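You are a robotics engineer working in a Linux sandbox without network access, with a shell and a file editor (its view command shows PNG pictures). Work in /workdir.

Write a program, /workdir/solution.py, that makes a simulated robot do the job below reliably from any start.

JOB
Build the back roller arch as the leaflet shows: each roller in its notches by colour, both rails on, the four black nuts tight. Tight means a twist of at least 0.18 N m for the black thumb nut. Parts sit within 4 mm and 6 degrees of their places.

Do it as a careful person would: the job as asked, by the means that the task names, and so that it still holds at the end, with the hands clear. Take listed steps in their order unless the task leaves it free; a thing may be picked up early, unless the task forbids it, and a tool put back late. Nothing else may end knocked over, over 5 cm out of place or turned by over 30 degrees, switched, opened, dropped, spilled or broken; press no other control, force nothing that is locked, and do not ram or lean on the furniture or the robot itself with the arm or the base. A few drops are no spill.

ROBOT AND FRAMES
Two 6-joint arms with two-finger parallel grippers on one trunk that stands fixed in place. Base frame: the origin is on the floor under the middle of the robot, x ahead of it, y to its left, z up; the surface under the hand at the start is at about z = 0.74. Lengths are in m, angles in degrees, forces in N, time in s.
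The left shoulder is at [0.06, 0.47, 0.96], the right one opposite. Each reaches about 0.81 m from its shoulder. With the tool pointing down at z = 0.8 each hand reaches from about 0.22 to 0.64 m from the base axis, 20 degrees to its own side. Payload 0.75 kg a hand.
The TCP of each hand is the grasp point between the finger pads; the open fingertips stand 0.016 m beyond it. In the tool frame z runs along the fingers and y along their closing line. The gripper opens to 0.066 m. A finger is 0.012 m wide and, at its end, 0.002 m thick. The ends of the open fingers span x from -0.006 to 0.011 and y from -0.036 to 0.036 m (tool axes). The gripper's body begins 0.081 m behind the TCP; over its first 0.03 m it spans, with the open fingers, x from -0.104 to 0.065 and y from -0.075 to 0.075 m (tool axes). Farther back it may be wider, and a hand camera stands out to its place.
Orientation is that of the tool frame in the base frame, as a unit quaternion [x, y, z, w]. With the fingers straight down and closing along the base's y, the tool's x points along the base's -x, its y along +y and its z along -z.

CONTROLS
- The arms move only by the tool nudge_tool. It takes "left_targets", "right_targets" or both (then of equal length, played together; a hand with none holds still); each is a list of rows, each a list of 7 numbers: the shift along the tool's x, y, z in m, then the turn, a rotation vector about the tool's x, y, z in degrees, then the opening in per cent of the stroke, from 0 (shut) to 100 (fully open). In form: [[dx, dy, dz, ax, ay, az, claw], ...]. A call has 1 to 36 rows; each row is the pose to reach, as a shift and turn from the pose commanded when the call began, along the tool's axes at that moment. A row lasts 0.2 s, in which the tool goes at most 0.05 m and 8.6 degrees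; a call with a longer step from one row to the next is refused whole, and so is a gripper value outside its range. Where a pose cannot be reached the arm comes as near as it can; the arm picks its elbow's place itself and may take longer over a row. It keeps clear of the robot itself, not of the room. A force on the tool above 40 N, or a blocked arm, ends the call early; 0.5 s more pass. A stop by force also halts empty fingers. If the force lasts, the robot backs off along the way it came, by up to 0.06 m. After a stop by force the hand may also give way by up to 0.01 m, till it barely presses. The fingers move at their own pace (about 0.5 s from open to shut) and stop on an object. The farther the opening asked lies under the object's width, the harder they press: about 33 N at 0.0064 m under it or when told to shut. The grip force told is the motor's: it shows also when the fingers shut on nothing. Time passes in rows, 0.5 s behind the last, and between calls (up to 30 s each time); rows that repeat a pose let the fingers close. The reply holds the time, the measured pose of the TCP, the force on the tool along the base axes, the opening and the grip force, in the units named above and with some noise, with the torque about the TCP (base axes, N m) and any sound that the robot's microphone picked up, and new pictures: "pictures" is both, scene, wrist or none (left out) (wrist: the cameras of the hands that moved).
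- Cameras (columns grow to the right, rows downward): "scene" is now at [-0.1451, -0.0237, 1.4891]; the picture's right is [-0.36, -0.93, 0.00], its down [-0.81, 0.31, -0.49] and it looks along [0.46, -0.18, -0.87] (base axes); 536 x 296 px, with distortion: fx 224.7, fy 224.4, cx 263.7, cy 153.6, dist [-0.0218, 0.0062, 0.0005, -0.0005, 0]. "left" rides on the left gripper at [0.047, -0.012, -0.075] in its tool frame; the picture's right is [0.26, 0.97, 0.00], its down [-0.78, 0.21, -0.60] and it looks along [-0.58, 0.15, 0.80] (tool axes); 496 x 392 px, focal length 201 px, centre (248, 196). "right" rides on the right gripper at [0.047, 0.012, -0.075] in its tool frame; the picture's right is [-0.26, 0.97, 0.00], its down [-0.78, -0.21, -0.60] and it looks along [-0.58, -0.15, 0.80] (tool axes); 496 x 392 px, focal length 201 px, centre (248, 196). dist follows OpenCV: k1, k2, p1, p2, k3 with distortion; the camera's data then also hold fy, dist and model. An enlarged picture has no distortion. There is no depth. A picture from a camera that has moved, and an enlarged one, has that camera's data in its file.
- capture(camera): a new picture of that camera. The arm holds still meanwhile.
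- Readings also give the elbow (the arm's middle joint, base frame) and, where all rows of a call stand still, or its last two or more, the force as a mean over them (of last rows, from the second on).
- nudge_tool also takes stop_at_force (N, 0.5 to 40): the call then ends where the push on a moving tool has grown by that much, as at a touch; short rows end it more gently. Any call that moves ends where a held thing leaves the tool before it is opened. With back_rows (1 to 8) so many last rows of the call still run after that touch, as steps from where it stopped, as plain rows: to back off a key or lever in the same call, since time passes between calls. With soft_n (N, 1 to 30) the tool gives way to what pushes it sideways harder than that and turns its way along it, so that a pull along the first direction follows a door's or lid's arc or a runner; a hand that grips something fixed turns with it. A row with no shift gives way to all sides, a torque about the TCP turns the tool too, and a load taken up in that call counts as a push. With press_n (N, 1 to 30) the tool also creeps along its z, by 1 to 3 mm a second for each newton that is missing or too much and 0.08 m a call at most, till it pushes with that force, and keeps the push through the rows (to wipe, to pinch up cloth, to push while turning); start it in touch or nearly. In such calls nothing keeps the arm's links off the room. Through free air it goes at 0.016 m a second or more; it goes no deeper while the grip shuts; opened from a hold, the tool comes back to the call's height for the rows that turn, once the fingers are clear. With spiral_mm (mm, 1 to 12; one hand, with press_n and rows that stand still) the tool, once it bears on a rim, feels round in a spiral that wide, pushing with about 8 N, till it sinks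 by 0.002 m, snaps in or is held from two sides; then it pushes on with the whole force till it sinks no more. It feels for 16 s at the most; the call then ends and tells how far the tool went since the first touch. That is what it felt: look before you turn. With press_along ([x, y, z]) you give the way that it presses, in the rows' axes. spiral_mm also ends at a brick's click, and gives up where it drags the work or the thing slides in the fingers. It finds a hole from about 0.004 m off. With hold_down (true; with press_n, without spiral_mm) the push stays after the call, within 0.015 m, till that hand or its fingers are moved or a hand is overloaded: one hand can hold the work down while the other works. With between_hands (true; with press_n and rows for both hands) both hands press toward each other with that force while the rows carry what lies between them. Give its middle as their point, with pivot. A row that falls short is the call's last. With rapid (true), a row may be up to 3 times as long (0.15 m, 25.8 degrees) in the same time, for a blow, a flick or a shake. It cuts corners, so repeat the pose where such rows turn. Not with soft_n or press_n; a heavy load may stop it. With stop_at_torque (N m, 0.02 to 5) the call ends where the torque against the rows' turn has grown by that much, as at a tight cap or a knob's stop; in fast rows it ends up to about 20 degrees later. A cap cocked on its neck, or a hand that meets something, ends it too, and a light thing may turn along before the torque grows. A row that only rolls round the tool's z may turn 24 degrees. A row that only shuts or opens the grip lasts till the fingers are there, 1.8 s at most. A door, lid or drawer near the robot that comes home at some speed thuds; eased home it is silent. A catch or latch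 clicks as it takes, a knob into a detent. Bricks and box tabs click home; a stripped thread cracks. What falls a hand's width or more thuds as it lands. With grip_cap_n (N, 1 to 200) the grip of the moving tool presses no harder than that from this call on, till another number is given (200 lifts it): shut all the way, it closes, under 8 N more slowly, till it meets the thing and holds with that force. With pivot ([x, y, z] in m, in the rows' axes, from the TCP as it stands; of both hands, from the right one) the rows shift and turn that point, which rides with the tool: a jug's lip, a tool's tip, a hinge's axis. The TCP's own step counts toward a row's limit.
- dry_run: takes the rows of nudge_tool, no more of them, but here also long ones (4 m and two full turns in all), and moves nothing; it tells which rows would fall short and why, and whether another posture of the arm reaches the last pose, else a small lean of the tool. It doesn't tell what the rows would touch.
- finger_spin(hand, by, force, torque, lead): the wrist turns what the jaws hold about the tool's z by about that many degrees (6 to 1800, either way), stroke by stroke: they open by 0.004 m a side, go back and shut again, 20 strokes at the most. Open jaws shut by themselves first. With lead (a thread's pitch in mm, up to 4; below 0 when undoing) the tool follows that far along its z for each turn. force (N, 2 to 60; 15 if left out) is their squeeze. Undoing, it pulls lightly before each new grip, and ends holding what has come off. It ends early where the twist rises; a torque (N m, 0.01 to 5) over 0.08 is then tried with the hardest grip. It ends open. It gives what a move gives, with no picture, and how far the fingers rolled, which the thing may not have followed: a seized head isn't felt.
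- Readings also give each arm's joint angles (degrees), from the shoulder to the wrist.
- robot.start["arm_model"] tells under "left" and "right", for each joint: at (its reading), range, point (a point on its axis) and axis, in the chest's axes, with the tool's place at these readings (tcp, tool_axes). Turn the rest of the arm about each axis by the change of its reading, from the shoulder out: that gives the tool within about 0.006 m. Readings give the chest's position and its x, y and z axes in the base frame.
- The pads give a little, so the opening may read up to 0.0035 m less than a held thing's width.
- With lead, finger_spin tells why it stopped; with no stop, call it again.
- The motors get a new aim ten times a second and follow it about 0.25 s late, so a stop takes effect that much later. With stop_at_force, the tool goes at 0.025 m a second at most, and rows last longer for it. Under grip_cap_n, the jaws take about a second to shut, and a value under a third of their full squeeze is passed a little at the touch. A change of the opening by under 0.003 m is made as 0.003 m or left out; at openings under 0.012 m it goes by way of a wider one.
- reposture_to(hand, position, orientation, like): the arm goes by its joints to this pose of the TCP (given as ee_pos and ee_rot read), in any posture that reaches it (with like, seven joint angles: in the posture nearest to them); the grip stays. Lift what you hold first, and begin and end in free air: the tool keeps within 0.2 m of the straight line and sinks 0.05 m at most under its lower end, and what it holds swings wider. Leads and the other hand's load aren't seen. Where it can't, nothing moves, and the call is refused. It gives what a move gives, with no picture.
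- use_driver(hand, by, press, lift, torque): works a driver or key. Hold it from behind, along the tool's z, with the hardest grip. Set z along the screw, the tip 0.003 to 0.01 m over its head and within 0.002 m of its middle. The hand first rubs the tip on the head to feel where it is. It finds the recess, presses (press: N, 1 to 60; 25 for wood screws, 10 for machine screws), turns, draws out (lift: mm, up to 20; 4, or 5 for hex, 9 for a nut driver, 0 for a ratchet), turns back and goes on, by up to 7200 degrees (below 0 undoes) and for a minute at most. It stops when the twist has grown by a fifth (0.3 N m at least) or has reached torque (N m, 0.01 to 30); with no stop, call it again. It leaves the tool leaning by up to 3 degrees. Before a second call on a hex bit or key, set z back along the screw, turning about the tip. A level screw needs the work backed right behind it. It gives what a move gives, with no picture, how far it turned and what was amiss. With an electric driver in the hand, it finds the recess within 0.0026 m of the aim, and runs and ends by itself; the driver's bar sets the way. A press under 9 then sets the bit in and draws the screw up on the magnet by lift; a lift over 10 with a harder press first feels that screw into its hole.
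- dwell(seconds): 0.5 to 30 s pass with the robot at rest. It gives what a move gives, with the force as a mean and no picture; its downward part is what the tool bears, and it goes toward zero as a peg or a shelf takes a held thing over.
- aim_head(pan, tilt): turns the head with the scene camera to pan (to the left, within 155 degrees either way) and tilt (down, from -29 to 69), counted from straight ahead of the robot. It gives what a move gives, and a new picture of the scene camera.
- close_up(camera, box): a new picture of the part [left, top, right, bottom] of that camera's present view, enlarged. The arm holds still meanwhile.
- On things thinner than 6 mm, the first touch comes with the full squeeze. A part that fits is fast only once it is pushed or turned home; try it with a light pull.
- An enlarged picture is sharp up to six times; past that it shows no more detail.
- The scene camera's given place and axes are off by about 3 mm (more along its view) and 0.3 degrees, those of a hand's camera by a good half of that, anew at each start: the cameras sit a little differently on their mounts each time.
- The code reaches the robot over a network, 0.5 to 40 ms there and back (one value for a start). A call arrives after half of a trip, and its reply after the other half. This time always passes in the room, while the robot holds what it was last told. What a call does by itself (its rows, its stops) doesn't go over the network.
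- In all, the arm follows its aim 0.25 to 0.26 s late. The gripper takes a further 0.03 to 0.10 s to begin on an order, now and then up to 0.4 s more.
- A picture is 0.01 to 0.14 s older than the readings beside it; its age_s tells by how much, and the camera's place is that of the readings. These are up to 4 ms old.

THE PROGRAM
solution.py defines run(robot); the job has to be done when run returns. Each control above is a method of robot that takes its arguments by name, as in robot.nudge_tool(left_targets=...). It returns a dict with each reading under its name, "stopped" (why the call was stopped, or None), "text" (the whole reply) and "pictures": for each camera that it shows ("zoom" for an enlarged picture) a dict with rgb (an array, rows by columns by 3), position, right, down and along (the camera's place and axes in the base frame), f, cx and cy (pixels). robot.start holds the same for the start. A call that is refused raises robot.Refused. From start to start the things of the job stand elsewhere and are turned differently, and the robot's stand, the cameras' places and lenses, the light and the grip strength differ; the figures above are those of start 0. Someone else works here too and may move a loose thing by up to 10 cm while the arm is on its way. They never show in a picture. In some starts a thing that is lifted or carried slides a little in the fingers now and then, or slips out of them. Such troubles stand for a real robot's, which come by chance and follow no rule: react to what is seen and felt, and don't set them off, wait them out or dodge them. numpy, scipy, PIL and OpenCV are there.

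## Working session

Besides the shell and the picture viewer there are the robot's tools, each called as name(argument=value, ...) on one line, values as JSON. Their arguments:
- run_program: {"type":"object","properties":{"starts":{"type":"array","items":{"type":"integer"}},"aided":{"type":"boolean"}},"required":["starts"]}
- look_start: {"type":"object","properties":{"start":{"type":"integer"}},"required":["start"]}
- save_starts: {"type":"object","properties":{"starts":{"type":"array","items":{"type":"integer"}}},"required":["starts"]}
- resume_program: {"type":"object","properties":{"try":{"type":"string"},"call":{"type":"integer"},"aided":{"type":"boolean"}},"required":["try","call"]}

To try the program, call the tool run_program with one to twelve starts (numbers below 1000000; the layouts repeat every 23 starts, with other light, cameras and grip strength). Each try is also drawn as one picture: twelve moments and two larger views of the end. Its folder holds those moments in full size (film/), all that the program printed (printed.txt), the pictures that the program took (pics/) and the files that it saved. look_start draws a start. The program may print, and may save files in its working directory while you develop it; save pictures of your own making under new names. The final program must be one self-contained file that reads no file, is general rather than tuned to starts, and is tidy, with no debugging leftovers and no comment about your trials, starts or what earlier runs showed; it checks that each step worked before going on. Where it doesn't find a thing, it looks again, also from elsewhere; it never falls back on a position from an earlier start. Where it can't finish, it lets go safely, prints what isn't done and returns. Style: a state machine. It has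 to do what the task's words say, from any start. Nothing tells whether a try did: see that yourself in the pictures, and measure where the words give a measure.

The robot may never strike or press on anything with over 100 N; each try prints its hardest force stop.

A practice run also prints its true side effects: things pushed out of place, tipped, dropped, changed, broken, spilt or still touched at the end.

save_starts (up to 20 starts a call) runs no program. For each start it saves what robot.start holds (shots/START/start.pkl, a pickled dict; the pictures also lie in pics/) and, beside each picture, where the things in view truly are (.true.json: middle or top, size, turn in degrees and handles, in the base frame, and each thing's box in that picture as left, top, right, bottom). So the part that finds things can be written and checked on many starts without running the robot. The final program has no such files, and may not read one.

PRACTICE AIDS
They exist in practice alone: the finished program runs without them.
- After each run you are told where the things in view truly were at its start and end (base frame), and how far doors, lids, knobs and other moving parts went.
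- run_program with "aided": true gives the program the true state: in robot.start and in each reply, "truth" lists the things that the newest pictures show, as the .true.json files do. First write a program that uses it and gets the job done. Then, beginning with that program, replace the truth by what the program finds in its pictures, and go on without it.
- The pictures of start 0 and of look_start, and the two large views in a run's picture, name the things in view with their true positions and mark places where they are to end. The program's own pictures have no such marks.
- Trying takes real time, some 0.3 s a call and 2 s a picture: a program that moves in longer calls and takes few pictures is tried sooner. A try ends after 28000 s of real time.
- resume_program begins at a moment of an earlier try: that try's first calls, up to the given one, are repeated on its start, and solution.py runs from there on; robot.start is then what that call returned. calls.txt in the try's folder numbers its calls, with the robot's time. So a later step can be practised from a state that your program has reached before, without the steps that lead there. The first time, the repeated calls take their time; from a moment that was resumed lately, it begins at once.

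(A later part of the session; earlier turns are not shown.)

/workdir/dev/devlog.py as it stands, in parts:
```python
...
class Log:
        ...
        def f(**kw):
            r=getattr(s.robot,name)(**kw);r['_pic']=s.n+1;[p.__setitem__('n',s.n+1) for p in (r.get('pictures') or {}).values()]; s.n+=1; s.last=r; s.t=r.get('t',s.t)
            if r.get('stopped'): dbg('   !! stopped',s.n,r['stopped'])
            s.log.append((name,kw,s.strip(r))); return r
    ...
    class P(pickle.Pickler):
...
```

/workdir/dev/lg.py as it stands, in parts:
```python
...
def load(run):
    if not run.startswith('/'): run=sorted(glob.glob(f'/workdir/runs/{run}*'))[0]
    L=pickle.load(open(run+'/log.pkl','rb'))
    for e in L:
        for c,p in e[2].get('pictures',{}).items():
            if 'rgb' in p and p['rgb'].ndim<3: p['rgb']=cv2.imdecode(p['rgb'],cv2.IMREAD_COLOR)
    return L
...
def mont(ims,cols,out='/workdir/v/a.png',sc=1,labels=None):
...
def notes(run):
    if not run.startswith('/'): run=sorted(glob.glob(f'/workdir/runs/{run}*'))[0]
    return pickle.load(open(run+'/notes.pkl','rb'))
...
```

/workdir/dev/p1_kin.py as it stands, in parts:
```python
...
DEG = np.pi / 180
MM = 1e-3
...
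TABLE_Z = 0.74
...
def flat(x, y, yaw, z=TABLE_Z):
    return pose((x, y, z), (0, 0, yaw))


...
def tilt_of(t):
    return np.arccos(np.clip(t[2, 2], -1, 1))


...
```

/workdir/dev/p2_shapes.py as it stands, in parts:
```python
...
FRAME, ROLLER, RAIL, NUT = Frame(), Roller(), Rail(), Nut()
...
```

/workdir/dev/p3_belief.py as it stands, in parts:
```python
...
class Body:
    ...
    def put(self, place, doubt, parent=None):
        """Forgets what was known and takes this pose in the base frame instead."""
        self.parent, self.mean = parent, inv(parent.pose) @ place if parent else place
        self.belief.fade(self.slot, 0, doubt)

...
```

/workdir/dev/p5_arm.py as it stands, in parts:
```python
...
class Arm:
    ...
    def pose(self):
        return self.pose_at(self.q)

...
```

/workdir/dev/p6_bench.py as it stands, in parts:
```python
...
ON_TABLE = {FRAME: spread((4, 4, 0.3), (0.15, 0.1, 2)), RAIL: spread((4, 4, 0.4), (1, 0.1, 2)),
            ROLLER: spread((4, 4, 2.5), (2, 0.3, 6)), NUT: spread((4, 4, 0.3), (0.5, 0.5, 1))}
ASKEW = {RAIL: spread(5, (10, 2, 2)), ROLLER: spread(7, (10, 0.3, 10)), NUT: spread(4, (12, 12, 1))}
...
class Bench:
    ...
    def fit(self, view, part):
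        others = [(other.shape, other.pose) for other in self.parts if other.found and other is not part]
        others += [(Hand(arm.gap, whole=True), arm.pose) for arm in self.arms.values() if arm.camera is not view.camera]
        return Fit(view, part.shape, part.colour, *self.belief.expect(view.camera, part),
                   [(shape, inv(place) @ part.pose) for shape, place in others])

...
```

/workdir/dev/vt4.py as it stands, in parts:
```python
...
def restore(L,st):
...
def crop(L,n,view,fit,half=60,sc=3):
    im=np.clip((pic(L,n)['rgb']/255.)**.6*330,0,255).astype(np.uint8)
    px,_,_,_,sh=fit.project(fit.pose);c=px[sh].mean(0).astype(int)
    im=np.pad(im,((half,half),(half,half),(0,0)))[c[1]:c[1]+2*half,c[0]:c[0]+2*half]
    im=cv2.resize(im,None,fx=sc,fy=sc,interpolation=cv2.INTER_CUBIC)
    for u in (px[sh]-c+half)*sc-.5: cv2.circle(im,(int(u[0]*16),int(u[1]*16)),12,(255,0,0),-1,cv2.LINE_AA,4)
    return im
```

```bash
cd /workdir/dev; cat q25.py; cat vt6.py; grep -n "inspect\|hint" mock.py; ls ../runs | tail -30; cat d.sh lg.py
```

```text
import sys,glob,os,re
from lg import *
for run in sorted(glob.glob('/workdir/runs/0[2-4]*')):
    if not os.path.exists(run+'/dbg.txt') or not os.path.exists(run+'/notes.pkl'): continue
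    lines=open(run+'/dbg.txt').read().split('\n')
    idx=[i for i,l in enumerate(lines) if 'Bench.inspect' in l]
    if not idx: continue
    N=notes(run)
    for i in idx:
        n=int(re.match(r'\[(\d+)',lines[i]).group(1));name=lines[i].split('Bench.inspect ')[1].split(' [')[0]
        qs=[round(x[3],2) for x in N if x[0]=='fit' and x[1]==n and x[2]==name]
        f=[l for l in lines[:i] if ' finds ' in l][-1]
        nxt=next((l for l in lines[i+1:] if ' pick ' in l or 'Trouble' in l or 'Bench.inspect' in l),'')
        print(os.path.basename(run),n,name,qs,'first',f.split('[(')[-1][:4] if '[(' in f else '-',lines[i].split(']',2)[2].strip()[:60],'->',nxt.split('] ',1)[-1][:42])
from vt4 import *
import sys
run=sys.argv[1];L=load(run);L[0]=load('040_start213780')[0] if run[:3]=='041' else L[0];N=notes(run);ims=[];h=S.hunt
def hh(view,shape,fits,count,tumbled):
    r=h(view,shape,fits,count,tumbled)
    im=np.dstack([fits*255]*3).astype(np.uint8).copy()
    for k,p in enumerate(r):
        u=view.project(apply(inv(view.camera.pose)@p,shape.spots))
        for x in u: cv2.circle(im,(int(x[0]),int(x[1])),0,(255,0,0),-1)
        cv2.putText(im,str(k),(int(u[0,0])+6,int(u[0,1])),0,.4,(0,255,0),1)
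    ims.append(im);return r
S.hunt=hh
for n in N:
    if n[0]=='state' and n[1] in eval(sys.argv[2]):
        b,v,p=restore(L,n[2]);f=S._finds(b,v,p,14,True)
        sys.stdout.write(f"{n[1]} {[(round(float(x.quality),2),(x.place[:3,3]*1000).round().tolist(),round(tilt_of(x.place)/DEG)) for x in f[:4]]}\n")
mont(ims,3)
035_start2211
035_start2312
036_start1403
037_start1908
038_start123457
038_start204801
038_start31417
038_start333334
038_start480017
038_start52361
038_start555551
038_start671234
038_start77003
038_start808080
038_start90210
038_start999331
039_start77003
040_start113042
040_start12609
040_start195575
040_start203921
040_start213780
040_start245166
040_start279057
040_start591619
040_start675108
040_start7290
040_start935299
040_start936018
041_start213780
#!/bin/bash
# d.sh run from to
awk -v a=$2 -v b=$3 '{n=substr($1,2)+0; if(n>=a&&n<=b) print}' /workdir/runs/$1/dbg.txt | sed 's/  */ /g; s/Skill\.//; s/\[ /[/g' | cut -c1-${4:-190}
import pickle,cv2,numpy as np,glob
def load(run):
    if not run.startswith('/'): run=sorted(glob.glob(f'/workdir/runs/{run}*'))[0]
    L=pickle.load(open(run+'/log.pkl','rb'))
    for e in L:
        for c,p in e[2].get('pictures',{}).items():
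            if 'rgb' in p and p['rgb'].ndim<3: p['rgb']=cv2.imdecode(p['rgb'],cv2.IMREAD_COLOR)
    return L
def pic(L,i): return list(L[i][2]['pictures'].values())[0]
def mont(ims,cols,out='/workdir/v/a.png',sc=1,labels=None):
    o=[]
    for k,im in enumerate(ims):
        im=np.ascontiguousarray(im[...,::-1])
        if sc!=1: im=cv2.resize(im,None,fx=sc,fy=sc,interpolation=cv2.INTER_CUBIC if sc>1 else cv2.INTER_AREA)
        if labels is not None: cv2.putText(im,str(labels[k]),(3,14),cv2.FONT_HERSHEY_SIMPLEX,0.5,(0,255,255),1)
        o.append(im)
    h=max(i.shape[0] for i in o); w=max(i.shape[1] for i in o)
    rows=(len(o)+cols-1)//cols
    M=np.zeros((rows*h,cols*w,3),np.uint8)
    for k,i in enumerate(o): M[k//cols*h:k//cols*h+i.shape[0],k%cols*w:k%cols*w+i.shape[1]]=i
    cv2.imwrite(out,M)
def show(L,idx,cols=4,sc=1,out='/workdir/v/a.png'):
    mont([pic(L,i)['rgb'] for i in idx],cols,out,sc,idx)
def notes(run):
    if not run.startswith('/'): run=sorted(glob.glob(f'/workdir/runs/{run}*'))[0]
    return pickle.load(open(run+'/notes.pkl','rb'))
def over(run,idx=None,cols=4,sc=1,dots=True,out='/workdir/v/a.png',pr=False):
    L=load(run);N=notes(run);ims=[]
    allp=[i for i,e in enumerate(L) if e[0] in('capture','close_up')]
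    if idx is None: idx=allp
    elif isinstance(idx,tuple): idx=[i for i in allp if idx[0]<=i<=idx[1]]
    for i in idx:
        im=pic(L,i)['rgb'];im=cv2.resize(im,None,fx=sc,fy=sc,interpolation=cv2.INTER_CUBIC if sc>=1 else cv2.INTER_AREA);y=28
        for n in {(m[2],m[4]>0,round(float(m[5][:,0].mean())/60) if 'roller' in m[2] or 'nut' in m[2] else 0):m for m in N if m[0]=='fit' and m[1]==i}.values():
            if True:
                col=(0,255,0) if n[3]>.5 else (255,0,0)
                if pr: print(i,n[2],round(n[3],2),n[4],n[6].round(1),n[7].round(2))
                if dots:
                    for u in n[5]*sc-.5: cv2.circle(im,(int(u[0]*16),int(u[1]*16)),8,col,-1,cv2.LINE_AA,4)
                    cv2.putText(im,f'{n[2][:7]} {n[3]:.2f}',(3,y),cv2.FONT_HERSHEY_SIMPLEX,0.38,col,1);y+=12
        ims.append(im)
    mont(ims,cols,out,1,idx)
if __name__=='__main__':
    import sys;np.set_printoptions(suppress=True,linewidth=200)
    over(sys.argv[1],*[eval(a) for a in sys.argv[2:]])
```

```bash
cd /workdir/dev; cat vt4.py; ./d.sh 041_start213780 0 400 230 | head -70; OMP_NUM_THREADS=1 python3 q25.py | cut -c1-220
```

```text
import sys,pickle,time
sys.path.insert(0,'/workdir')
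import solution as S
from solution import *
from lg import load,notes,pic,mont
S.dbg=S.say=lambda *a:None
class Lg: n=0;t=0;notes=[]
S.LOG=Lg
class R: Refused=Exception
def restore(L,st):
    r=R();r.start=L[0][2];b=Bench(r)
    for k,(m,q,g,bm,cm) in st['arms'].items():
        a=b.arms[k];a.mean,a.q,a.gap,a.base.mean,a.camera.mean=m.copy(),q,g,bm,cm
    b.head.mean=st['head'];b.scene_camera.mean=st['sc']
    for p,(f,T,s) in zip(b.parts,st['parts']):
        p.found=f;p.parent=b.frame if s else None;p.mean=inv(b.frame.pose)@T if s else T;p.home=T
    b.belief.cov=st['cov'].copy()
    v=View(pic(L,st['n']),b.scene_camera) if st['cam']=='scene' else View(pic(L,st['n']),b.arms[st['cam']].camera,Hand(b.arms[st['cam']].gap))
    return b,v,b.parts[st['part']]
def crop(L,n,view,fit,half=60,sc=3):
    im=np.clip((pic(L,n)['rgb']/255.)**.6*330,0,255).astype(np.uint8)
    px,_,_,_,sh=fit.project(fit.pose);c=px[sh].mean(0).astype(int)
    im=np.pad(im,((half,half),(half,half),(0,0)))[c[1]:c[1]+2*half,c[0]:c[0]+2*half]
    im=cv2.resize(im,None,fx=sc,fy=sc,interpolation=cv2.INTER_CUBIC)
    for u in (px[sh]-c+half)*sc-.5: cv2.circle(im,(int(u[0]*16),int(u[1]*16)),12,(255,0,0),-1,cv2.LINE_AA,4)
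    return im
[0 t0] plan far left nut left cost 1.43 grip 0 lean 1 1 120
[3 t942] sight nut [0.85 0.7 ]
[5 t944] PRINT Trouble: the nut is not where it was
[8 t952] finds 8 nut [(0.91, [443, 273, 743], 3), (0.91, [442, 271, 745], 8), (0.89, [430, 267, 760], 5), (0.86, [444, 273, 751], 36)]
[9 t952] finds 9 nut [(0.83, [479, -132, 755], 82), (0.79, [536, -138, 749], 83), (0.72, [446, -130, 756], 80), (0.66, [508, -153, 758], 97)]
[10 t952] finds 10 nut [(0.78, [479, -132, 755], 82), (0.73, [505, -133, 764], 83), (0.67, [493, -130, 778], 83), (0.66, [505, -152, 765], 97)]
[10 t952] Bench.look_from_head missing ['nut']
[13 t961] finds 13 nut [(0.53, [457, 225, 771], 119), (0.5, [425, 242, 797], 119)]
[16 t965] Bench.inspect nut [443.16 273.34 742.54] True [431. 246. 792. -17. -160. -78.] tilt 128
[16 t965] plan nut left cost 12.53 grip 30 lean 53 76 
[18 t998] PRINT Trouble: the nut is not where it was
[21 t1005] finds 21 nut [(0.91, [440, 271, 745], 6), (0.89, [431, 266, 757], 5), (0.84, [447, 273, 747], 43), (0.84, [444, 273, 749], 34)]
[22 t1005] finds 22 nut [(0.9, [506, -50, 752], 73), (0.86, [510, -136, 754], 83), (0.78, [472, -133, 760], 83), (0.75, [537, -139, 748], 84)]
[23 t1005] finds 23 nut [(0.87, [510, -136, 754], 82), (0.8, [471, -133, 753], 82), (0.76, [535, -139, 750], 84), (0.71, [487, -150, 784], 98)]
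[23 t1005] Bench.look_from_head missing ['nut']
[27 t1016] finds 27 nut [(0.75, [517, -56, 751], 82), (0.65, [502, -156, 760], 86), (0.61, [481, -155, 768], 86), (0.61, [487, -136, 759], 90)]
[30 t1020] Bench.inspect nut [506.39 -49.92 752.22] True [512. -52. 753. 22. -113. -117.] tilt 88
[30 t1020] plan nut right cost 23.13 grip 30 lean 32 76 
[32 t1050] PRINT Trouble: the nut is not where it was
[35 t1059] finds 35 nut [(0.92, [444, 269, 743], 5), (0.91, [442, 268, 745], 9), (0.91, [434, 265, 754], 6), (0.85, [417, 256, 776], 9)]
[36 t1059] finds 36 nut [(0.8, [441, -132, 763], 80), (0.75, [537, -141, 751], 83), (0.68, [497, -155, 762], 97), (0.66, [512, -157, 755], 97)]
[37 t1059] finds 37 nut [(0.85, [481, -136, 752], 82), (0.85, [512, -138, 756], 83), (0.7, [432, -131, 765], 80), (0.66, [499, -154, 771], 97)]
[37 t1059] Bench.look_from_head missing ['nut']
[40 t1068] finds 40 nut [(0.57, [457, 219, 766], 119)]
[43 t1072] Bench.inspect nut [443.5 269.2 742.93] True [458. 221. 765. -41. -148. -74.] tilt 128
[43 t1072] plan nut left cost 15.89 grip 17 lean 34 94 
[45 t1105] sight nut [0.8 0.69]
[47 t1108] PRINT Trouble: the nut is not where it was
[50 t1117] finds 50 nut [(0.9, [444, 268, 743], 6), (0.89, [445, 267, 743], 12), (0.87, [429, 260, 762], 11), (0.82, [445, 270, 749], 38)]
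[51 t1117] finds 51 nut [(0.78, [441, -133, 760], 80), (0.69, [506, -41, 750], 78), (0.66, [453, -151, 770], 98), (0.65, [498, -157, 754], 98)]
[52 t1117] finds 52 nut [(0.87, [479, -136, 752], 82), (0.83, [500, -138, 755], 82), (0.76, [463, -134, 757], 82), (0.67, [492, -134, 778], 83)]
[52 t1117] Bench.look_from_head missing ['nut']
[55 t1126] finds 55 nut [(0.68, [423, -158, 795], 117), (0.67, [470, -154, 782], 115), (0.63, [491, -168, 764], 63), (0.6, [475, -149, 770], 114)]
[58 t1130] Bench.inspect nut [479.09 -136.37 751.56] True [489. -165. 763. 3. 101. 145.] tilt 70
[58 t1130] plan nut right cost 7.18 grip 28 lean 14 56 
[60 t1165] PRINT Trouble: the nut is not where it was
[63 t1173] finds 63 nut [(0.93, [445, 268, 741], 5), (0.92, [445, 267, 743], 11), (0.91, [431, 262, 759], 8), (0.86, [416, 255, 778], 10)]
[64 t1173] finds 64 nut [(0.79, [442, -134, 758], 79), (0.69, [484, -155, 762], 98), (0.64, [471, -155, 759], 98), (0.62, [412, -149, 787], 105)]
[65 t1173] finds 65 nut [(0.89, [504, -139, 752], 83), (0.83, [475, -136, 755], 82), (0.7, [457, -153, 764], 97), (0.69, [490, -137, 760], 83)]
[65 t1173] Bench.look_from_head missing ['nut']
[68 t1183] finds 68 nut [(0.55, [465, 217, 764], 120)]
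[71 t1186] Bench.inspect nut [445.5 268.44 741.04] True [466. 218. 763. 12. 162. 78.] tilt 129
[71 t1186] plan nut left cost 16.08 grip 16 lean 26 104 
[73 t1218] PRINT Trouble: the nut is not where it was
[76 t1227] finds 76 nut [(0.92, [444, 268, 742], 4), (0.92, [445, 267, 743], 8), (0.91, [436, 264, 753], 6), (0.89, [427, 259, 765], 8)]
[77 t1227] finds 77 nut [(0.78, [508, -42, 749], 78), (0.77, [536, -142, 747], 83), (0.66, [503, -157, 761], 97), (0.66, [467, -155, 753], 97)]
[78 t1227] finds 78 nut [(0.86, [476, -137, 753], 82), (0.85, [509, -139, 758], 83), (0.85, [490, -138, 751], 82), (0.66, [487, -134, 783], 83)]
[78 t1227] Bench.look_from_head missing ['nut']
[81 t1237] finds 81 nut [(0.7, [428, -157, 793], 117), (0.64, [468, -153, 778], 115), (0.61, [486, -168, 763], 63), (0.6, [430, -169, 773], 63)]
[84 t1241] Bench.inspect nut [489.85 -137.93 751.1 ] True [485. -165. 764. 0. 99. 143.] tilt 70
[84 t1241] plan nut right cost 7.18 grip 29 lean 5 66 
[86 t1274] PRINT Trouble: the nut is not where it was
[89 t1282] finds 89 nut [(0.91, [444, 267, 743], 5), (0.89, [431, 262, 759], 5), (0.85, [415, 255, 779], 11), (0.84, [449, 270, 745], 36)]
[90 t1282] finds 90 nut [(0.74, [506, -42, 752], 78), (0.74, [443, -135, 758], 80), (0.65, [504, -58, 749], 86), (0.63, [475, -156, 755], 98)]
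[91 t1282] finds 91 nut [(0.9, [510, -139, 755], 83), (0.87, [469, -137, 750], 82), (0.85, [490, -138, 752], 82), (0.73, [442, -134, 761], 80)]
[91 t1282] Bench.look_from_head missing ['nut']
[94 t1291] finds 94 nut [(0.69, [423, -162, 799], 118), (0.66, [428, -159, 793], 118), (0.62, [471, -166, 759], 62), (0.6, [481, -151, 769], 115)]
[97 t1295] Bench.inspect nut [469.34 -136.97 749.9 ] True [480. -149. 771. 113. 3. -7.] tilt 113
[97 t1295] plan nut right cost 9.00 grip 20 lean 49 64 
[100 t1329] PRINT Trouble: the nut is not where it was
[104 t1339] finds 104 nut [(0.91, [439, 263, 750], 9), (0.9, [445, 265, 744], 13), (0.9, [443, 267, 744], 4), (0.86, [420, 257, 773], 8)]
[105 t1339] finds 105 nut [(0.85, [502, -140, 753], 83), (0.8, [533, -142, 752], 84), (0.66, [512, -160, 753], 97), (0.65, [469, -156, 755], 97)]
[106 t1339] finds 106 nut [(0.88, [512, -140, 756], 83), (0.87, [478, -138, 752], 82), (0.86, [495, -139, 752], 83), (0.67, [494, -155, 777], 97)]
[106 t1339] Bench.look_from_head missing ['nut']
[109 t1348] finds 109 nut [(0.61, [528, 181, 744], 48)]
[112 t1352] Bench.inspect nut [444.98 265.37 743.54] True [528. 186. 740. 43. -6. 6.] tilt 44
[112 t1352] plan nut left cost 6.75 grip 8 lean 4 41 
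[114 t1363] PRINT Trouble: the nut is not where it was
[117 t1371] finds 117 nut [(0.91, [445, 267, 742], 4), (0.91, [445, 266, 743], 8), (0.89, [434, 261, 756], 8), (0.83, [449, 268, 748], 44)]
[118 t1371] finds 118 nut [(0.89, [511, -140, 757], 83), (0.79, [537, -144, 747], 83), (0.71, [444, -135, 760], 79), (0.66, [513, -160, 755], 97)]
022_start17 781 nut [np.float64(0.76)] first 0.68 True [ 696. -177.  742.   -1.    4.  -50.] tilt 4 -> PRINT Trouble: no way to reach the next pl
022_start19 337 rail [np.float64(0.8)] first 0.91 True [ 553. -243.  739.    0.   -0.   -0.] tilt 0 -> PRINT Trouble: no way to reach the next pl
022_start2 495 nut [np.float64(0.59)] first 0.63 True [ 548. -316.  738.   29.  -46.  -41.] tilt 53 -> PRINT Trouble: the nut is not where it was
022_start2 694 nut [np.float64(0.63)] first 0.61 True [ 541. -328.  733.   -8.    3.  131.] tilt 7 -> PRINT Trouble: the nut is not where it was
022_start2 711 nut [np.float64(0.6)] first 0.62 True [ 537. -327.  737.    0.   -4.   50.] tilt 4 -> PRINT Trouble: the nut has swung round in 
022_start2 739 nut [np.float64(0.58)] first 0.64 True [ 542. -327.  739.   56.  -19. -132.] tilt 46 -> PRINT Trouble: the nut is not where it was
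022_start2 770 nut [np.float64(0.6)] first 0.59 True [ 541. -332.  739.   -1.    3.  130.] tilt 3 -> PRINT Trouble: the nut is not where it was
022_start2 791 nut [np.float64(0.57)] first 0.6, True [ 541. -332.  736.   -2.    1.  -23.] tilt 2 -> PRINT Trouble: the nut is not where it was
022_start2 809 nut [np.float64(0.6)] first 0.61 True [ 542. -331.  755.  177.   12.    7.] tilt 175 -> PRINT Trouble: the nut is not where it was
022_start2 823 nut [np.float64(0.6)] first 0.59 True [ 548. -331.  733.    0.   -6.  -23.] tilt 6 -> PRINT Trouble: a pose is out of reach
022_start9 120 teal roller [np.float64(0.85)] first 0.77 True [426. -20. 770.  -1.   1. -86.] tilt 1 -> 
023_start2 12 nut [np.float64(0.7)] first 0.67 True [ 537. -328.  754.   21.  177.    1.] tilt 178 -> Bench.inspect nut [ 527.19 -310.78  759.32
023_start2 43 nut [np.float64(0.85)] first 0.71 True [ 531. -330.  755.  -19.  117.  116.] tilt 90 -> PRINT Trouble: the nut is not where it was
023_start2 60 nut [np.float64(0.83)] first 0.62 True [ 531. -330.  755.  -13.  120.  121.] tilt 89 -> PRINT Trouble: a pose is out of reach
023_start2 89 nut [np.float64(0.74)] first 0.8, True [ 533. -330.  743.    1.    5.   26.] tilt 5 -> 
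024_start48 320 nut [np.float64(0.77), np.float64(0.71)] first 0.75 True [ 526. -338.  740.   -0.   -0.  130.] tilt 0 -> 
024_start49 70 black roller [np.float64(0.85)] first 0.75 True [397. -76. 772.  -1.   1. -90.] tilt 1 -> PRINT Trouble: the rail does not go over t
024_start49 367 rail [np.float64(0.82), np.float64(0.82)] first 0.64 True [512. 211. 740.   0.  -0.  -1.] tilt 0 -> PRINT Trouble: the rail does not go over t
024_start49 503 rail [np.float64(0.8), np.float64(0.8)] first 0.66 True [511. 211. 740.   1.  -0.  -1.] tilt 1 -> PRINT Trouble: stopped in row 8 (left hand
024_start49 666 rail [np.float64(0.82), np.float64(0.81)] first 0.65 True [512. 211. 740.   1.  -0.  -1.] tilt 1 -> 
024_start57 376 nut [np.float64(0.79), np.float64(0.72)] first 0.68 True [545. 112. 740.   0.   0.  85.] tilt 0 -> PRINT Trouble: no way to reach the next pl
024_start61 332 rail [np.float64(0.76), np.float64(0.74)] first 0.76 True [ 513.  192.  740.   -0.    0. -180.] tilt 0 -> PRINT Trouble: the rail does not go over t
024_start61 451 rail [np.float64(0.77), np.float64(0.77)] first 0.77 True [ 516.  192.  740.    0.    0. -179.] tilt 0 -> Bench.inspect nut [ 443.8  -307.15  744.03
024_start61 609 nut [np.float64(0.76), np.float64(0.76)] first 0.71 True [ 447. -310.  740.    0.   -0.  126.] tilt 0 -> 
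026_start52 333 rail [np.float64(0.85), np.float64(0.84)] first 0.79 True [505. 198. 740.   0.   0.   0.] tilt 0 -> PRINT Trouble: the nut is not on its stud
026_start53 140 black roller [np.float64(0.68)] first 0.83 True [400.  79. 771.   1.   2.  87.] tilt 2 -> PRINT Trouble: stopped in row 6 (left hand
026_start53 252 beige roller [np.float64(0.89)] first 0.83 True [394. -38. 772.  -1.   1. -92.] tilt 1 -> PRINT Trouble: no way to reach the next pl
026_start67 761 nut [np.float64(0.78), np.float64(0.77)] first 0.67 True [ 509. -441.  740.    0.   -0. -109.] tilt 0 -> 
031_start70 132 beige roller [np.float64(0.8)] first 0.85 True [ 330. -101.  771.   -1.   -1.   87.] tilt 1 -> PRINT Trouble: dropped
031_start70 184 beige roller [np.float64(0.82)] first 0.85 True [ 323. -139.  767.    4.   -4.  -98.] tilt 5 -> PRINT Trouble: dropped
031_start70 296 rail [np.float64(0.8)] first 0.66 True [488.  36. 743.  13.  54. 142.] tilt 42 -> PRINT Trouble: the nut is not where it was
031_start70 382 nut [np.float64(0.7), np.float64(0.72)] first 0.85 True [ 566.  148.  740.   -0.   -0. -152.] tilt 0 -> PRINT Trouble: dropped
031_start70 607 nut [np.float64(0.71)] first 0.69 True [ 563. -334.  753.  156.   89.    3.] tilt 178 -> Bench.inspect nut [ 575.94 -368.78  754.15
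031_start70 638 nut [np.float64(0.67)] first 0.64 True [ 572. -369.  758.   84.  -37.  -35.] tilt 90 -> PRINT Trouble: a pose is out of reach
031_start70 668 nut [np.float64(0.62)] first 0.59 True [ 563. -380.  752.   38.   98.  105.] tilt 86 -> Bench.inspect nut [ 560.86 -383.59  741.86
031_start70 700 nut [np.float64(0.75), np.float64(0.72)] first 0.72 True [ 562. -385.  740.   -0.    0.   53.] tilt 0 -> 
031_start71 116 teal roller [np.float64(0.83)] first 0.9, True [ 539. -211.  787.  -26.   40.  -93.] tilt 42 -> PRINT Trouble: dropped
031_start71 203 beige roller [np.float64(0.86)] first 0.85 True [ 551. -244.  775.   -6.    1.  -80.] tilt 5 -> PRINT Trouble: dropped
031_start71 370 rail [np.float64(0.7)] first 0.63 True [527.  30. 745.  12.  51. 145.] tilt 39 -> PRINT Trouble: dropped
031_start71 893 nut [np.float64(0.76), np.float64(0.64)] first 0.81 True [581.  72. 740.   0.  -0.  30.] tilt 0 -> PRINT Trouble: the nut is not between the 
031_start71 922 nut [np.float64(0.83), np.float64(0.72)] first 0.83 True [596.  76. 740.   0.   0.  45.] tilt 0 -> 
031_start73 101 teal roller [np.float64(0.84)] first 0.83 True [ 503. -187.  785.   -1.    1.  -89.] tilt 1 -> PRINT Trouble: dropped
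031_start73 195 beige roller [np.float64(0.91)] first 0.88 True [ 484. -253.  775.    8.   31.  128.] tilt 26 -> PRINT Trouble: stopped in row 16 (left han
031_start73 262 beige roller [np.float64(0.88)] first 0.92 True [502.  13. 776.   4.   3.  84.] tilt 5 -> PRINT Trouble: stopped in row 8 (left hand
031_start73 289 beige roller [np.float64(0.86)] first 0.9, True [467.  30. 775.  -2.   5. -91.] tilt 5 -> PRINT Trouble: dropped
031_start73 447 rail [np.float64(0.73)] first 0.77 True [391. -59. 756.  75. -61. -60.] tilt 91 -> PRINT Trouble: no way to reach the next pl
031_start74 81 black roller [np.float64(0.63)] first 0.6, True [420. 264. 755.   4.  -2. -75.] tilt 4 -> Bench.inspect rail [500.4  273.06 746.88] 
031_start74 87 rail [np.float64(0.76)] first 0.77 True [500. 272. 749.   6. 129. 121.] tilt 94 -> PRINT Trouble: no way to reach the next pl
031_start76 109 black roller [np.float64(0.63)] first 0.67 True [540. -35. 777. -31.   2.  -6.] tilt 31 -> PRINT Trouble: dropped
031_start76 200 teal roller [np.float64(0.74)] first 0.79 True [451.  65. 780.  23.  -4. -53.] tilt 22 -> PRINT Trouble: dropped
031_start76 415 rail [np.float64(0.68)] first 0.67 True [431. -43. 758.  74. -65. -64.] tilt 91 -> PRINT Trouble: no way to reach the next pl
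031_start77 80 black roller [np.float64(0.81)] first 0.82 True [ 471. -159.  797.  -33.   65. -104.] tilt 62 -> PRINT Trouble: stopped in row 9 (right han
031_start77 104 black roller [np.float64(0.8)] first 0.67 True [ 488. -204.  762.    0.    1.  -15.] tilt 1 -> PRINT Trouble: dropped
031_start77 220 teal roller [np.float64(0.81)] first 0.8, True [403.  23. 771.  -6.   2. -33.] tilt 6 -> PRINT Trouble: dropped
031_start77 413 rail [np.float64(0.35)] first 0.64 False [410.  66. 782.   5.  -4. -58.] tilt 6 -> Bench.inspect rail [468.07 -25.77 774.32] 
031_start77 420 rail [np.float64(0.79)] first 0.8, True [504. -53. 769.  -5.  -7. 121.] tilt 7 -> PRINT Trouble: dropped
031_start77 850 nut [np.float64(0.29)] first 0.75 False [398. -49. 757.  84. -74. -62.] tilt 104 -> Bench.inspect nut [ 503.27 -153.02  747.66
031_start77 856 nut [np.float64(0.42)] first 0.52 False [ 481. -189.  785.   91.   10.    9.] tilt 91 -> Bench.inspect nut [505.08  88.73 801.23] F
031_start77 863 nut [np.float64(0.45)] first 0.7, False [ 468.  102.  802.    8. -151.  -92.] tilt 117 -> Bench.inspect nut [456.03  41.59 731.25] F
031_start77 871 nut [np.float64(0.31)] first 0.65 False [474. -26. 752.  39.  11.  94.] tilt 36 -> Bench.inspect nut [496.15 -45.02 758.07] F
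031_start77 880 nut [np.float64(0.49)] first 0.51 False [490. -32. 746.  37.  52. 140.] tilt 48 -> Bench.inspect nut [ 486.49 -195.21  754.06
031_start77 885 nut [] first - False [ 461. -197.  792.  110.   20.   -5.] tilt 111 -> Bench.inspect nut [ 417.32 -242.1   760.37
031_start77 893 nut [np.float64(0.61)] first 0.67 True [ 489. -184.  774.  124.   31.  -18.] tilt 126 -> PRINT Trouble: the nut is not where it was
031_start77 907 nut [np.float64(0.55)] first 0.52 True [ 498. -195.  767.   59. -117. -103.] tilt 103 -> PRINT Trouble: the nut is not where it was
031_start77 922 nut [np.float64(0.39)] first 0.5, False [ 477. -207.  801.   18. -118. -117.] tilt 90 -> Bench.inspect nut [484.86 -25.59 741.64] F
031_start77 932 nut [] first 0.55 False [ 487. -100.  757.   35.   39.   91.] tilt 47 -> Bench.inspect nut [499.49 -50.52 754.67] F
031_start77 942 nut [np.float64(0.44)] first 0.66 False [ 468. -147.  776.   65.   21.   31.] tilt 68 -> Bench.inspect nut [ 505.38 -175.41  753.17
031_start77 947 nut [] first - False [ 466. -194.  790.  109.   14.   12.] tilt 110 -> Bench.inspect nut [ 799.95 -154.24  761.41
031_start77 955 nut [np.float64(0.49)] first 0.71 False [ 712. -220.  767. -161.  -42.   45.] tilt 149 -> Bench.inspect nut [ 516.26 -191.21  749.68
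031_start77 963 nut [np.float64(0.52)] first 0.5, True [ 505. -203.  762.   41. -130.  -94.] tilt 110 -> PRINT Trouble: the nut is not where it was
031_start77 976 nut [np.float64(0.6)] first 0.56 True [ 515. -176.  754.  128.   46.  -52.] tilt 127 -> PRINT Trouble: the nut is not where it was
031_start77 989 nut [] first 0.66 False [497. -98. 748.  36.  38.  93.] tilt 47 -> Bench.inspect nut [ 509.21 -158.11  766.9 
031_start77 995 nut [np.float64(0.42)] first 0.65 False [ 480. -195.  773.   74.   12.   52.] tilt 72 -> Bench.inspect nut [479.86 -10.92 749.74] T
031_start77 1005 nut [np.float64(0.61)] first 0.58 True [486. -44. 755.   8.  88. 143.] tilt 63 -> PRINT Trouble: the nut is not where it was
031_start77 1021 nut [np.float64(0.82)] first 0.76 True [ 499.  -29.  765.  -23. -150.   86.] tilt 120 -> PRINT Trouble: the nut is not where it was
031_start77 1037 nut [] first 0.69 False [ 506. -102.  759.  157.  -13.  -72.] tilt 130 -> Bench.inspect nut [ 497.15 -151.35  752.4 
031_start77 1043 nut [np.float64(0.42)] first 0.72 False [ 495. -188.  768.   86.   12.   10.] tilt 87 -> Bench.inspect nut [456.96  44.63 735.51] T
031_start77 1052 nut [np.float64(0.55)] first 0.69 True [ 473.  -14.  775.  134. -101.  -49.] tilt 147 -> PRINT Trouble: the nut is not where it was
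031_start77 1066 nut [np.float64(0.61)] first 0.55 True [ 509. -179.  760.  120.  -44.  -13.] tilt 127 -> PRINT Trouble: the nut is not where it was
031_start79 73 black roller [np.float64(0.81)] first 0.77 True [379. -98. 770.  -1.   1. -92.] tilt 1 -> PRINT Trouble: dropped
031_start79 123 black roller [np.float64(0.77)] first 0.8, True [474. 132. 775. -11. -13.  97.] tilt 16 -> PRINT Trouble: dropped
031_start79 268 beige roller [np.float64(0.94)] first 0.93 True [515. 133. 778.  24.  17.  57.] tilt 28 -> PRINT Trouble: stopped in row 5 (left hand
031_start79 297 beige roller [np.float64(0.92)] first 0.94 True [514. 132. 778.  23.  17.  49.] tilt 28 -> PRINT Trouble: the rail is not between the
031_start79 399 rail [np.float64(0.77)] first 0.81 True [625. -25. 763.  92.  60.  41.] tilt 106 -> PRINT Trouble: no way to reach the next pl
031_start80 102 black roller [np.float64(0.81)] first 0.77 True [512. -91. 792.  -2.  -1. -90.] tilt 2 -> PRINT Trouble: dropped
031_start80 240 beige roller [np.float64(0.89)] first 0.93 True [505.   8. 771.  -1.   1. -91.] tilt 1 -> PRINT Trouble: dropped
031_start80 330 rail [np.float64(0.83), np.float64(0.79)] first 0.74 True [ 342. -189.  740.   -1.   -1.   94.] tilt 1 -> PRINT Trouble: dropped
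031_start80 867 nut [] first - False [533. 100. 769. 112.  17.  13.] tilt 113 -> Bench.inspect nut [554.    80.3  800.22] T
031_start80 873 nut [np.float64(0.67)] first 0.68 True [500.  42. 744.  51.   7.  -4.] tilt 52 -> PRINT Trouble: the nut is not where it was
031_start80 883 nut [] first - False [531. 100. 780.  53. -57. -81.] tilt 70 -> Bench.inspect nut [500.36  42.4  744.39] T
031_start80 889 nut [np.float64(0.74), np.float64(0.73)] first 0.68 True [ 553.   81.  740.   -0.   -0. -144.] tilt 0 -> 
032_start79 24 rail [np.float64(0.78)] first 0.82 True [610. -26. 765.  91.  61.  41.] tilt 106 -> 
035_start1302 341 nut [np.float64(0.77), np.float64(0.69)] first 0.77 True [448. 233. 740.   0.  -0. 166.] tilt 0 -> PRINT Trouble: no way to reach the next pl
035_start1504 139 teal roller [np.float64(0.88)] first 0.84 True [430. -20. 771.   0.   1.  93.] tilt 1 -> 
035_start2009 65 black roller [np.float64(0.84)] first 0.72 True [ 363. -180.  771.   -1.    1.  -89.] tilt 1 -> 
035_start2110 359 nut [np.float64(0.71), np.float64(0.66)] first 0.8, True [ 521. -254.  740.   -0.    0.  111.] tilt 0 -> 
038_start123457 146 teal roller [np.float64(0.9)] first 0.92 True [ 407.   86.  773.   -2.    3. -128.] tilt 3 -> 
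038_start31417 636 nut [np.float64(0.78), np.float64(0.77)] first 0.74 True [ 608. -413.  740.    0.   -0.  -21.] tilt 0 -> 
038_start480017 830 nut [np.float64(0.76), np.float64(0.67)] first 0.74 True [ 701. -223.  740.    0.   -0.  -96.] tilt 0 -> 
038_start555551 775 nut [np.float64(0.72), np.float64(0.69)] first 0.83 True [ 656. -404.  740.    0.    0. -164.] tilt 0 -> 
038_start77003 415 rail [np.float64(0.71)] first 0.7, True [376. -35. 753.  57.  73.  87.] tilt 81 -> 
038_start90210 150 beige roller [np.float64(0.75)] first 0.79 True [ 379. -187.  773.    1.   -0.  -57.] tilt 1 -> 
040_start203921 239 rail [np.float64(0.87), np.float64(0.85)] first 0.8, True [519. 201. 740.   0.  -0.   0.] tilt 0 -> 
040_start213780 486 nut [np.float64(0.6)] first 0.72 True [ 490. -161.  767.    3.  103.  143.] tilt 72 -> PRINT Trouble: the nut is not where it was
040_start213780 499 nut [np.float64(0.65)] first 0.76 True [ 476. -144.  774.  108.   -4.   -2.] tilt 108 -> PRINT Trouble: the nut is not where it was
040_start213780 514 nut [np.float64(0.78)] first 0.68 True [ 469. -143.  768.  111.   -5.   -2.] tilt 111 -> PRINT Trouble: the nut is not where it was
040_start213780 529 nut [np.float64(0.81)] first 0.69 True [ 474. -144.  768.  112.  -10.    1.] tilt 112 -> PRINT Trouble: the nut is not where it was
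040_start213780 544 nut [np.float64(0.61)] first 0.7, True [ 463. -161.  765.   -3.  101.  137.] tilt 72 -> PRINT Trouble: the nut is not between the 
040_start213780 566 nut [np.float64(0.7)] first 0.62 True [ 464. -148.  777.  112.   16.  -16.] tilt 113 -> PRINT Trouble: the nut is not where it was
040_start213780 580 nut [np.float64(0.34)] first 0.74 False [ 489. -150.  774.  114.   -3.   -3.] tilt 115 -> Bench.inspect nut [445.17 268.66 742.31] T
040_start213780 587 nut [np.float64(0.82), np.float64(0.73)] first 0.77 True [447. 269. 740.   0.   0.  15.] tilt 0 -> 
040_start279057 331 rail [np.float64(0.96), np.float64(0.96)] first 0.77 True [ 437. -336.  740.   -0.    0.    1.] tilt 0 -> 
040_start591619 268 rail [np.float64(0.87), np.float64(0.87)] first 0.74 True [539. 218. 740.   0.   0.  -1.] tilt 0 -> 
040_start936018 484 nut [np.float64(0.67), np.float64(0.66)] first 0.73 True [ 480. -343.  740.    0.   -0.  -39.] tilt 0 -> 
041_start213780 16 nut [np.float64(0.54)] first 0.53 True [ 431.  246.  792.  -17. -160.  -78.] tilt 128 -> PRINT Trouble: the nut is not where it was
041_start213780 30 nut [np.float64(0.58)] first 0.75 True [ 512.  -52.  753.   22. -113. -117.] tilt 88 -> PRINT Trouble: the nut is not where it was
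041_start213780 43 nut [np.float64(0.57)] first 0.57 True [ 458.  221.  765.  -41. -148.  -74.] tilt 128 -> PRINT Trouble: the nut is not where it was
041_start213780 58 nut [np.float64(0.59)] first 0.68 True [ 489. -165.  763.    3.  101.  145.] tilt 70 -> PRINT Trouble: the nut is not where it was
041_start213780 71 nut [np.float64(0.59)] first 0.55 True [466. 218. 763.  12. 162.  78.] tilt 129 -> PRINT Trouble: the nut is not where it was
041_start213780 84 nut [np.float64(0.57)] first 0.7, True [ 485. -165.  764.    0.   99.  143.] tilt 70 -> PRINT Trouble: the nut is not where it was
041_start213780 97 nut [np.float64(0.79)] first 0.69 True [ 480. -149.  771.  113.    3.   -7.] tilt 113 -> PRINT Trouble: the nut is not where it was
041_start213780 112 nut [np.float64(0.81)] first 0.61 True [528. 186. 740.  43.  -6.   6.] tilt 44 -> PRINT Trouble: the nut is not where it was
041_start213780 125 nut [np.float64(0.85), np.float64(0.78)] first 0.84 True [447. 268. 740.   0.   0.  25.] tilt 0 -> 
```

```bash
cd /workdir/dev; cat > vt7.py <<'EOF'
from vt4 import *
import sys
run='041_start213780';L=load(run);L[0]=load('040_start213780')[0];N=notes(run);ims=[]
for n in N:
    if n[0]=='state' and n[1] in (13,40,68,109,122):
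        b,v,p=restore(L,n[2])
        for guess in ((443,273,743),(445,268,741)):
          for sp,nm in ((ASKEW[NUT],'askew'),(ON_TABLE[NUT],'table')):
            T=flat(guess[0]*MM,guess[1]*MM,0);T[2,3]=guess[2]*MM if nm=='askew' else TABLE_Z
            p.put(T,sp);f=b.fit(v,p);P=v.camera.pose@f.pose
            sys.stdout.write(f"{n[1]} {nm} q {f.quality:.2f} tint {f.tint:.2f} n {f.count} {(P[:3,3]*1000).round()} {tilt_of(P)/DEG:.0f}\n")
        ims.append(crop(L,n[1],v,f,110,1))
mont(ims,5)
EOF
OMP_NUM_THREADS=1 python3 vt7.py; cat p2_shapes.py | sed -n 95,241p
```

```text
13 askew q 0.79 tint 0.93 n 87 [443. 275. 743.] 5
13 table q 0.73 tint 0.93 n 87 [446. 274. 740.] 0
13 askew q 0.79 tint 0.93 n 87 [444. 275. 742.] 5
13 table q 0.73 tint 0.93 n 87 [446. 274. 740.] 0
40 askew q 0.78 tint 0.93 n 87 [443. 272. 743.] 5
40 table q 0.70 tint 0.93 n 87 [446. 271. 740.] 0
40 askew q 0.78 tint 0.93 n 87 [444. 272. 742.] 5
40 table q 0.70 tint 0.93 n 87 [446. 271. 740.] 0
68 askew q 0.80 tint 0.93 n 87 [443. 271. 743.] 5
68 table q 0.74 tint 0.93 n 87 [447. 270. 740.] 0
68 askew q 0.80 tint 0.93 n 87 [444. 271. 742.] 5
68 table q 0.74 tint 0.93 n 87 [447. 270. 740.] 0
109 askew q 0.78 tint 0.93 n 87 [443. 270. 743.] 6
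109 table q 0.71 tint 0.93 n 87 [447. 269. 740.] 0
109 askew q 0.77 tint 0.93 n 87 [443. 270. 743.] 6
109 table q 0.70 tint 0.93 n 87 [447. 269. 740.] 0
122 askew q 0.85 tint 0.92 n 87 [444. 269. 742.] 6
122 table q 0.77 tint 0.93 n 87 [447. 268. 740.] 0
122 askew q 0.85 tint 0.92 n 87 [445. 269. 742.] 6
122 table q 0.77 tint 0.93 n 87 [447. 268. 740.] 0
        return (np.maximum(enters, 0) < np.minimum(leaves, 1)).any(1)

    def depths(self, points):
        """How deep the points (own axes) lie within the solids; below zero outside, down to -0.02."""
        near = ((points > self.corners.min(0) - 0.02) & (points < self.corners.max(0) + 0.02)).all(1)
        out = np.full(len(points), -0.02)
        heights = points[near] @ self.faces[:, :3].T + self.faces[:, 3]
        out[near] = np.maximum(-np.maximum.reduceat(heights, self.firsts, axis=1).min(1), -0.02)
        return out

    def differs(self, a, b):
        """Whether two poses are told apart, given that the part looks the same after a half turn about its z."""
        alike = np.abs(np.diag(inv(a) @ b))[self.AXIS] > 0.9 and a[:3, 2] @ b[:3, 2] > 0.7
        return apart(a, b) > 0.015 or not alike


class Frame(Shape):
    """x runs along the arch, y across it; the origin is on the table."""
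    LENGTH, OUTER, INNER, FOOT, FLAT, BAR, BAR_TOP = 180.0, 64.0, 48.2, 2.8, 20.2, 150.0, 17.0
    NOTCHES, NOTCH_HALF = ((24.0, 49.7), (72.0, 41.1), (120.0, 23.7)), 4.8
    STUD, STUD_RADIUS, STUD_TOP = (165.1, 56.0), 2.9, 41.1

    def __init__(self):
        half, sides = self.NOTCH_HALF, (self.INNER, self.OUTER)
        cuts = [u + k * half for u, _ in self.NOTCHES for k in (-1, 1)]
        teeth = list(zip([0] + cuts[1::2], cuts[::2] + [148.4])) + [(148.4, self.LENGTH)]
        edges = [arc_edge(a, b, v, self.FLAT, int((b - a) / 6) + 1) for v in sides for a, b in teeth]
        for (u, floor), k in itertools.product(self.NOTCHES, (-half, half)):
            lip = self.FLAT + arc(u + k)
            edges += [line((u + k, v, floor), (u + k, v, lip - 1), 2) for v in sides]
            edges += [line((u + k, self.INNER, lip), (u + k, self.OUTER, lip), 3)]
        edges += [line((u - half, v, floor), (u + half, v, floor), 2) for u, floor in self.NOTCHES for v in sides]
        end = self.LENGTH
        edges += [line((0, self.OUTER, self.FOOT), (end, self.OUTER, self.FOOT), 16),
                  line((0, self.INNER, self.FOOT), (self.BAR, self.INNER, self.FOOT), 12),
                  line((end, self.INNER, self.FLAT), (end, self.OUTER, self.FLAT), 4),
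                  line((end, self.OUTER, self.FOOT), (end, self.OUTER, self.FLAT), 4)]
        edges += [line((u, 0, z), (u, self.INNER, z), 7) for u in (self.BAR, end) for z in (self.FOOT, self.BAR_TOP)]
        edges += [ring((*self.STUD, self.STUD_TOP), (0, 0, 1), self.STUD_RADIUS, 10)]
        self.fixed = fourfold(edges)
        self.studs = [(u * self.STUD[0], v * self.STUD[1]) for u in (1, -1) for v in (1, -1)]
        solids = [rod((*stud, self.FLAT), (*stud, self.STUD_TOP - 0.5), 2.3) for stud in self.studs]
        for k in (1, -1):
            solids += [box((k * self.BAR, k * end), (-self.INNER, self.INNER), (self.FOOT, self.BAR_TOP))]
            for wall in np.outer((1, -1), sides):
                solids += [solid([(k * u, v, z) for u in (a - 1e-3, (a + b) / 2, b) for v in wall
                                  for z in (self.FOOT, self.FLAT + arc(u))]) for a, b in teeth]
                solids += [box((k * (u - half), k * (u + half)), wall, (self.FOOT, floor))
                           for u, floor in self.NOTCHES]
        stations = (-170, -140, -96, -48, 0, 48, 96, 140, 170)
        spots = [(u, v, z) for u in stations for v in (-56, 56) for z in (9, 15 + arc(u))]
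        spots += [(u, v, 10) for u in (-165, 165) for v in (-30, 0, 30)]
        super().__init__(solids, spots)

    def edges(self, eye):
        studs = [flanks((*stud, self.FLAT), (*stud, self.STUD_TOP - 1), self.STUD_RADIUS, eye, 6)
                 for stud in self.studs]
        return np.vstack([self.fixed] + studs)


class Roller(Shape):
    """y runs along the axle; the origin is in the waist."""
    BALL, BALL_AT, WAIST, AXLE, END = 21.8, 26.0, 10.0, 3.9, 62.0
    REST_Z, WEIGHT, AXIS = TABLE_Z + 0.026, 0.4, 1
    TUMBLES = [(0, 0, 5, 0), (0, 0, 35, 0)]

    def __init__(self):
        slices = np.linspace(-1.25, 1.25, 6)
        ball = np.vstack([ring((0, self.BALL * np.sin(a), 0), (0, 1, 0), self.BALL * np.cos(a), 12)[:, :3]
                          for a in slices])
        solids = [solid(ball + (0, k * self.BALL_AT, 0)) for k in (1, -1)]
        solids += [rod((0, -10, 0), (0, 10, 0), self.WAIST), rod((0, -61, 0), (0, 61, 0), 3.3)]
        spots = [(x, y, 0) for x in (-12, 0, 12) for y in (-36, -26, -16, 16, 26, 36)] + [(0, 0, 3)] * 4
        super().__init__(solids, spots)

    def edges(self, eye):
        edges = [flanks((0, -6, 0), (0, 6, 0), self.WAIST, eye, 4)]
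        for k in (1, -1):
            edges += [horizon(np.array([0, k * self.BALL_AT, 0]), self.BALL, eye, 40),
                      flanks((0, k * 47, 0), (0, k * (self.END - 1), 0), self.AXLE, eye, 6),
                      ring((0, k * self.END, 0), (0, 1, 0), 0.85 * self.AXLE, 8)]
        return np.vstack(edges)


class Rail(Shape):
    """x runs along the rail; the origin is in the plane of the flat ends' undersides."""
    LENGTH, HALF, THICK, HOLE, HOLE_RADIUS = 180.0, 8.0, 8.6, 165.1, 3.7
    WEIGHT = 0.3
    TUMBLES = [(0, 0, 0, 0), (90, 0, 0, 0), (0, 0, 8, 6), (90, 0, 45, 6)]

    def __init__(self):
        end, half = self.LENGTH, self.HALF
        edges = [arc_edge(-18, end + 18, half, z, 36) for z in (0, self.THICK)]
        edges += [line((end, 0, z), (end, half, z), 3) for z in (0, self.THICK)]
        edges += [line((end, half, 0), (end, half, self.THICK), 3)]
        holes = [ring((k * self.HOLE, 0, z), (0, 0, 1), self.HOLE_RADIUS, 16) for k in (1, -1) for z in (0, self.THICK)]
        self.fixed = np.vstack([fourfold(edges)] + holes)
        joints = np.r_[-end, np.linspace(-148.4, 148.4, 13), end]
        solids = [solid([(u, v, arc(u) + z) for u in ends for v in (-half, half) for z in (0.3, self.THICK)])
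                  for ends in zip(joints, joints[1:])]
        super().__init__(solids, [(u, v, 5 + arc(u)) for u in np.linspace(-172, 172, 19) for v in (-3, 3)])

    def edges(self, eye):
        return self.fixed


class Nut(Shape):
    """A knob on a boss; the origin is in the middle of the underside."""
    RADIUS, TOP, KNOB, BOSS, BORE = 12.5, 14.0, 5.0, 8.0, 3.1
    AXIS, TUMBLES = 2, [(0, 0, 0, 0), (180, 0, 0, 0), (90, 0, 5, 0), (90, 0, 60, 0)]

    def __init__(self):
        solids = [rod((0, 0, self.KNOB), (0, 0, self.TOP), self.RADIUS), rod((0, 0, 0), (0, 0, self.KNOB), self.BOSS)]
        super().__init__(solids, np.vstack([ring((0, 0, 9), (0, 0, 1), radius, 8)[:, :3] for radius in (4, 10)]))

    def edges(self, eye):
        rings = [(self.TOP, self.RADIUS, 36), (self.KNOB, self.RADIUS, 36), (self.TOP, self.BORE, 20)]
        sides = [flanks((0, 0, self.KNOB), (0, 0, self.TOP), self.RADIUS, eye, 5)]
        if unit(eye)[2] < 0.35:
            rings += [(0, self.BOSS, 24), (self.KNOB, self.BOSS, 24), (0, self.BORE, 20)]
            sides += [flanks((0, 0, 0), (0, 0, self.KNOB), self.BOSS, eye, 3)]
        return np.vstack([ring((0, 0, z), (0, 0, 1), radius, count) for z, radius, count in rings] + sides)


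class Hand(Shape):
    """The fingers at some opening, in the tool's axes; with the gripper's body and wrist for other cameras."""

    def __init__(self, gap, whole=False):
        tip = np.array([(x, y + gap / MM / 2, 17) for x in (-2, 5, 12) for y in (0, 3)])
        root = np.array([(x, y + gap / MM / 2, -62) for x in (-11, 10, 30) for y in (0, 36)])
        sides = np.array([(1, 1, 1), (1, -1, 1)])
        self.probes = np.vstack([np.vstack(np.linspace(tip, root, 20)) * side for side in sides]) * MM
        solids = [solid(np.vstack([tip, root]) * side) for side in sides]
        if whole:
            solids += [box((-105, 75), (-78, 78), (-150, -60)), box((-60, 60), (-60, 60), (-260, -150))]
        super().__init__(solids)


def grid(*axes):
    return np.array(list(itertools.product(*axes)))


FRAME, ROLLER, RAIL, NUT = Frame(), Roller(), Rail(), Nut()
fingers = functools.lru_cache(Hand)
GRIPPER_BODY = np.vstack([grid(np.linspace(-104, 65, 12), np.linspace(-75, 75, 11), [-81]),
                          grid((-104, 77), (-75, -25, 25, 75), (-111, -150)),
                          grid([63], (-33, 0, 33), [-62]), grid([77], (-33, 0, 33), [-81])]) * MM
```

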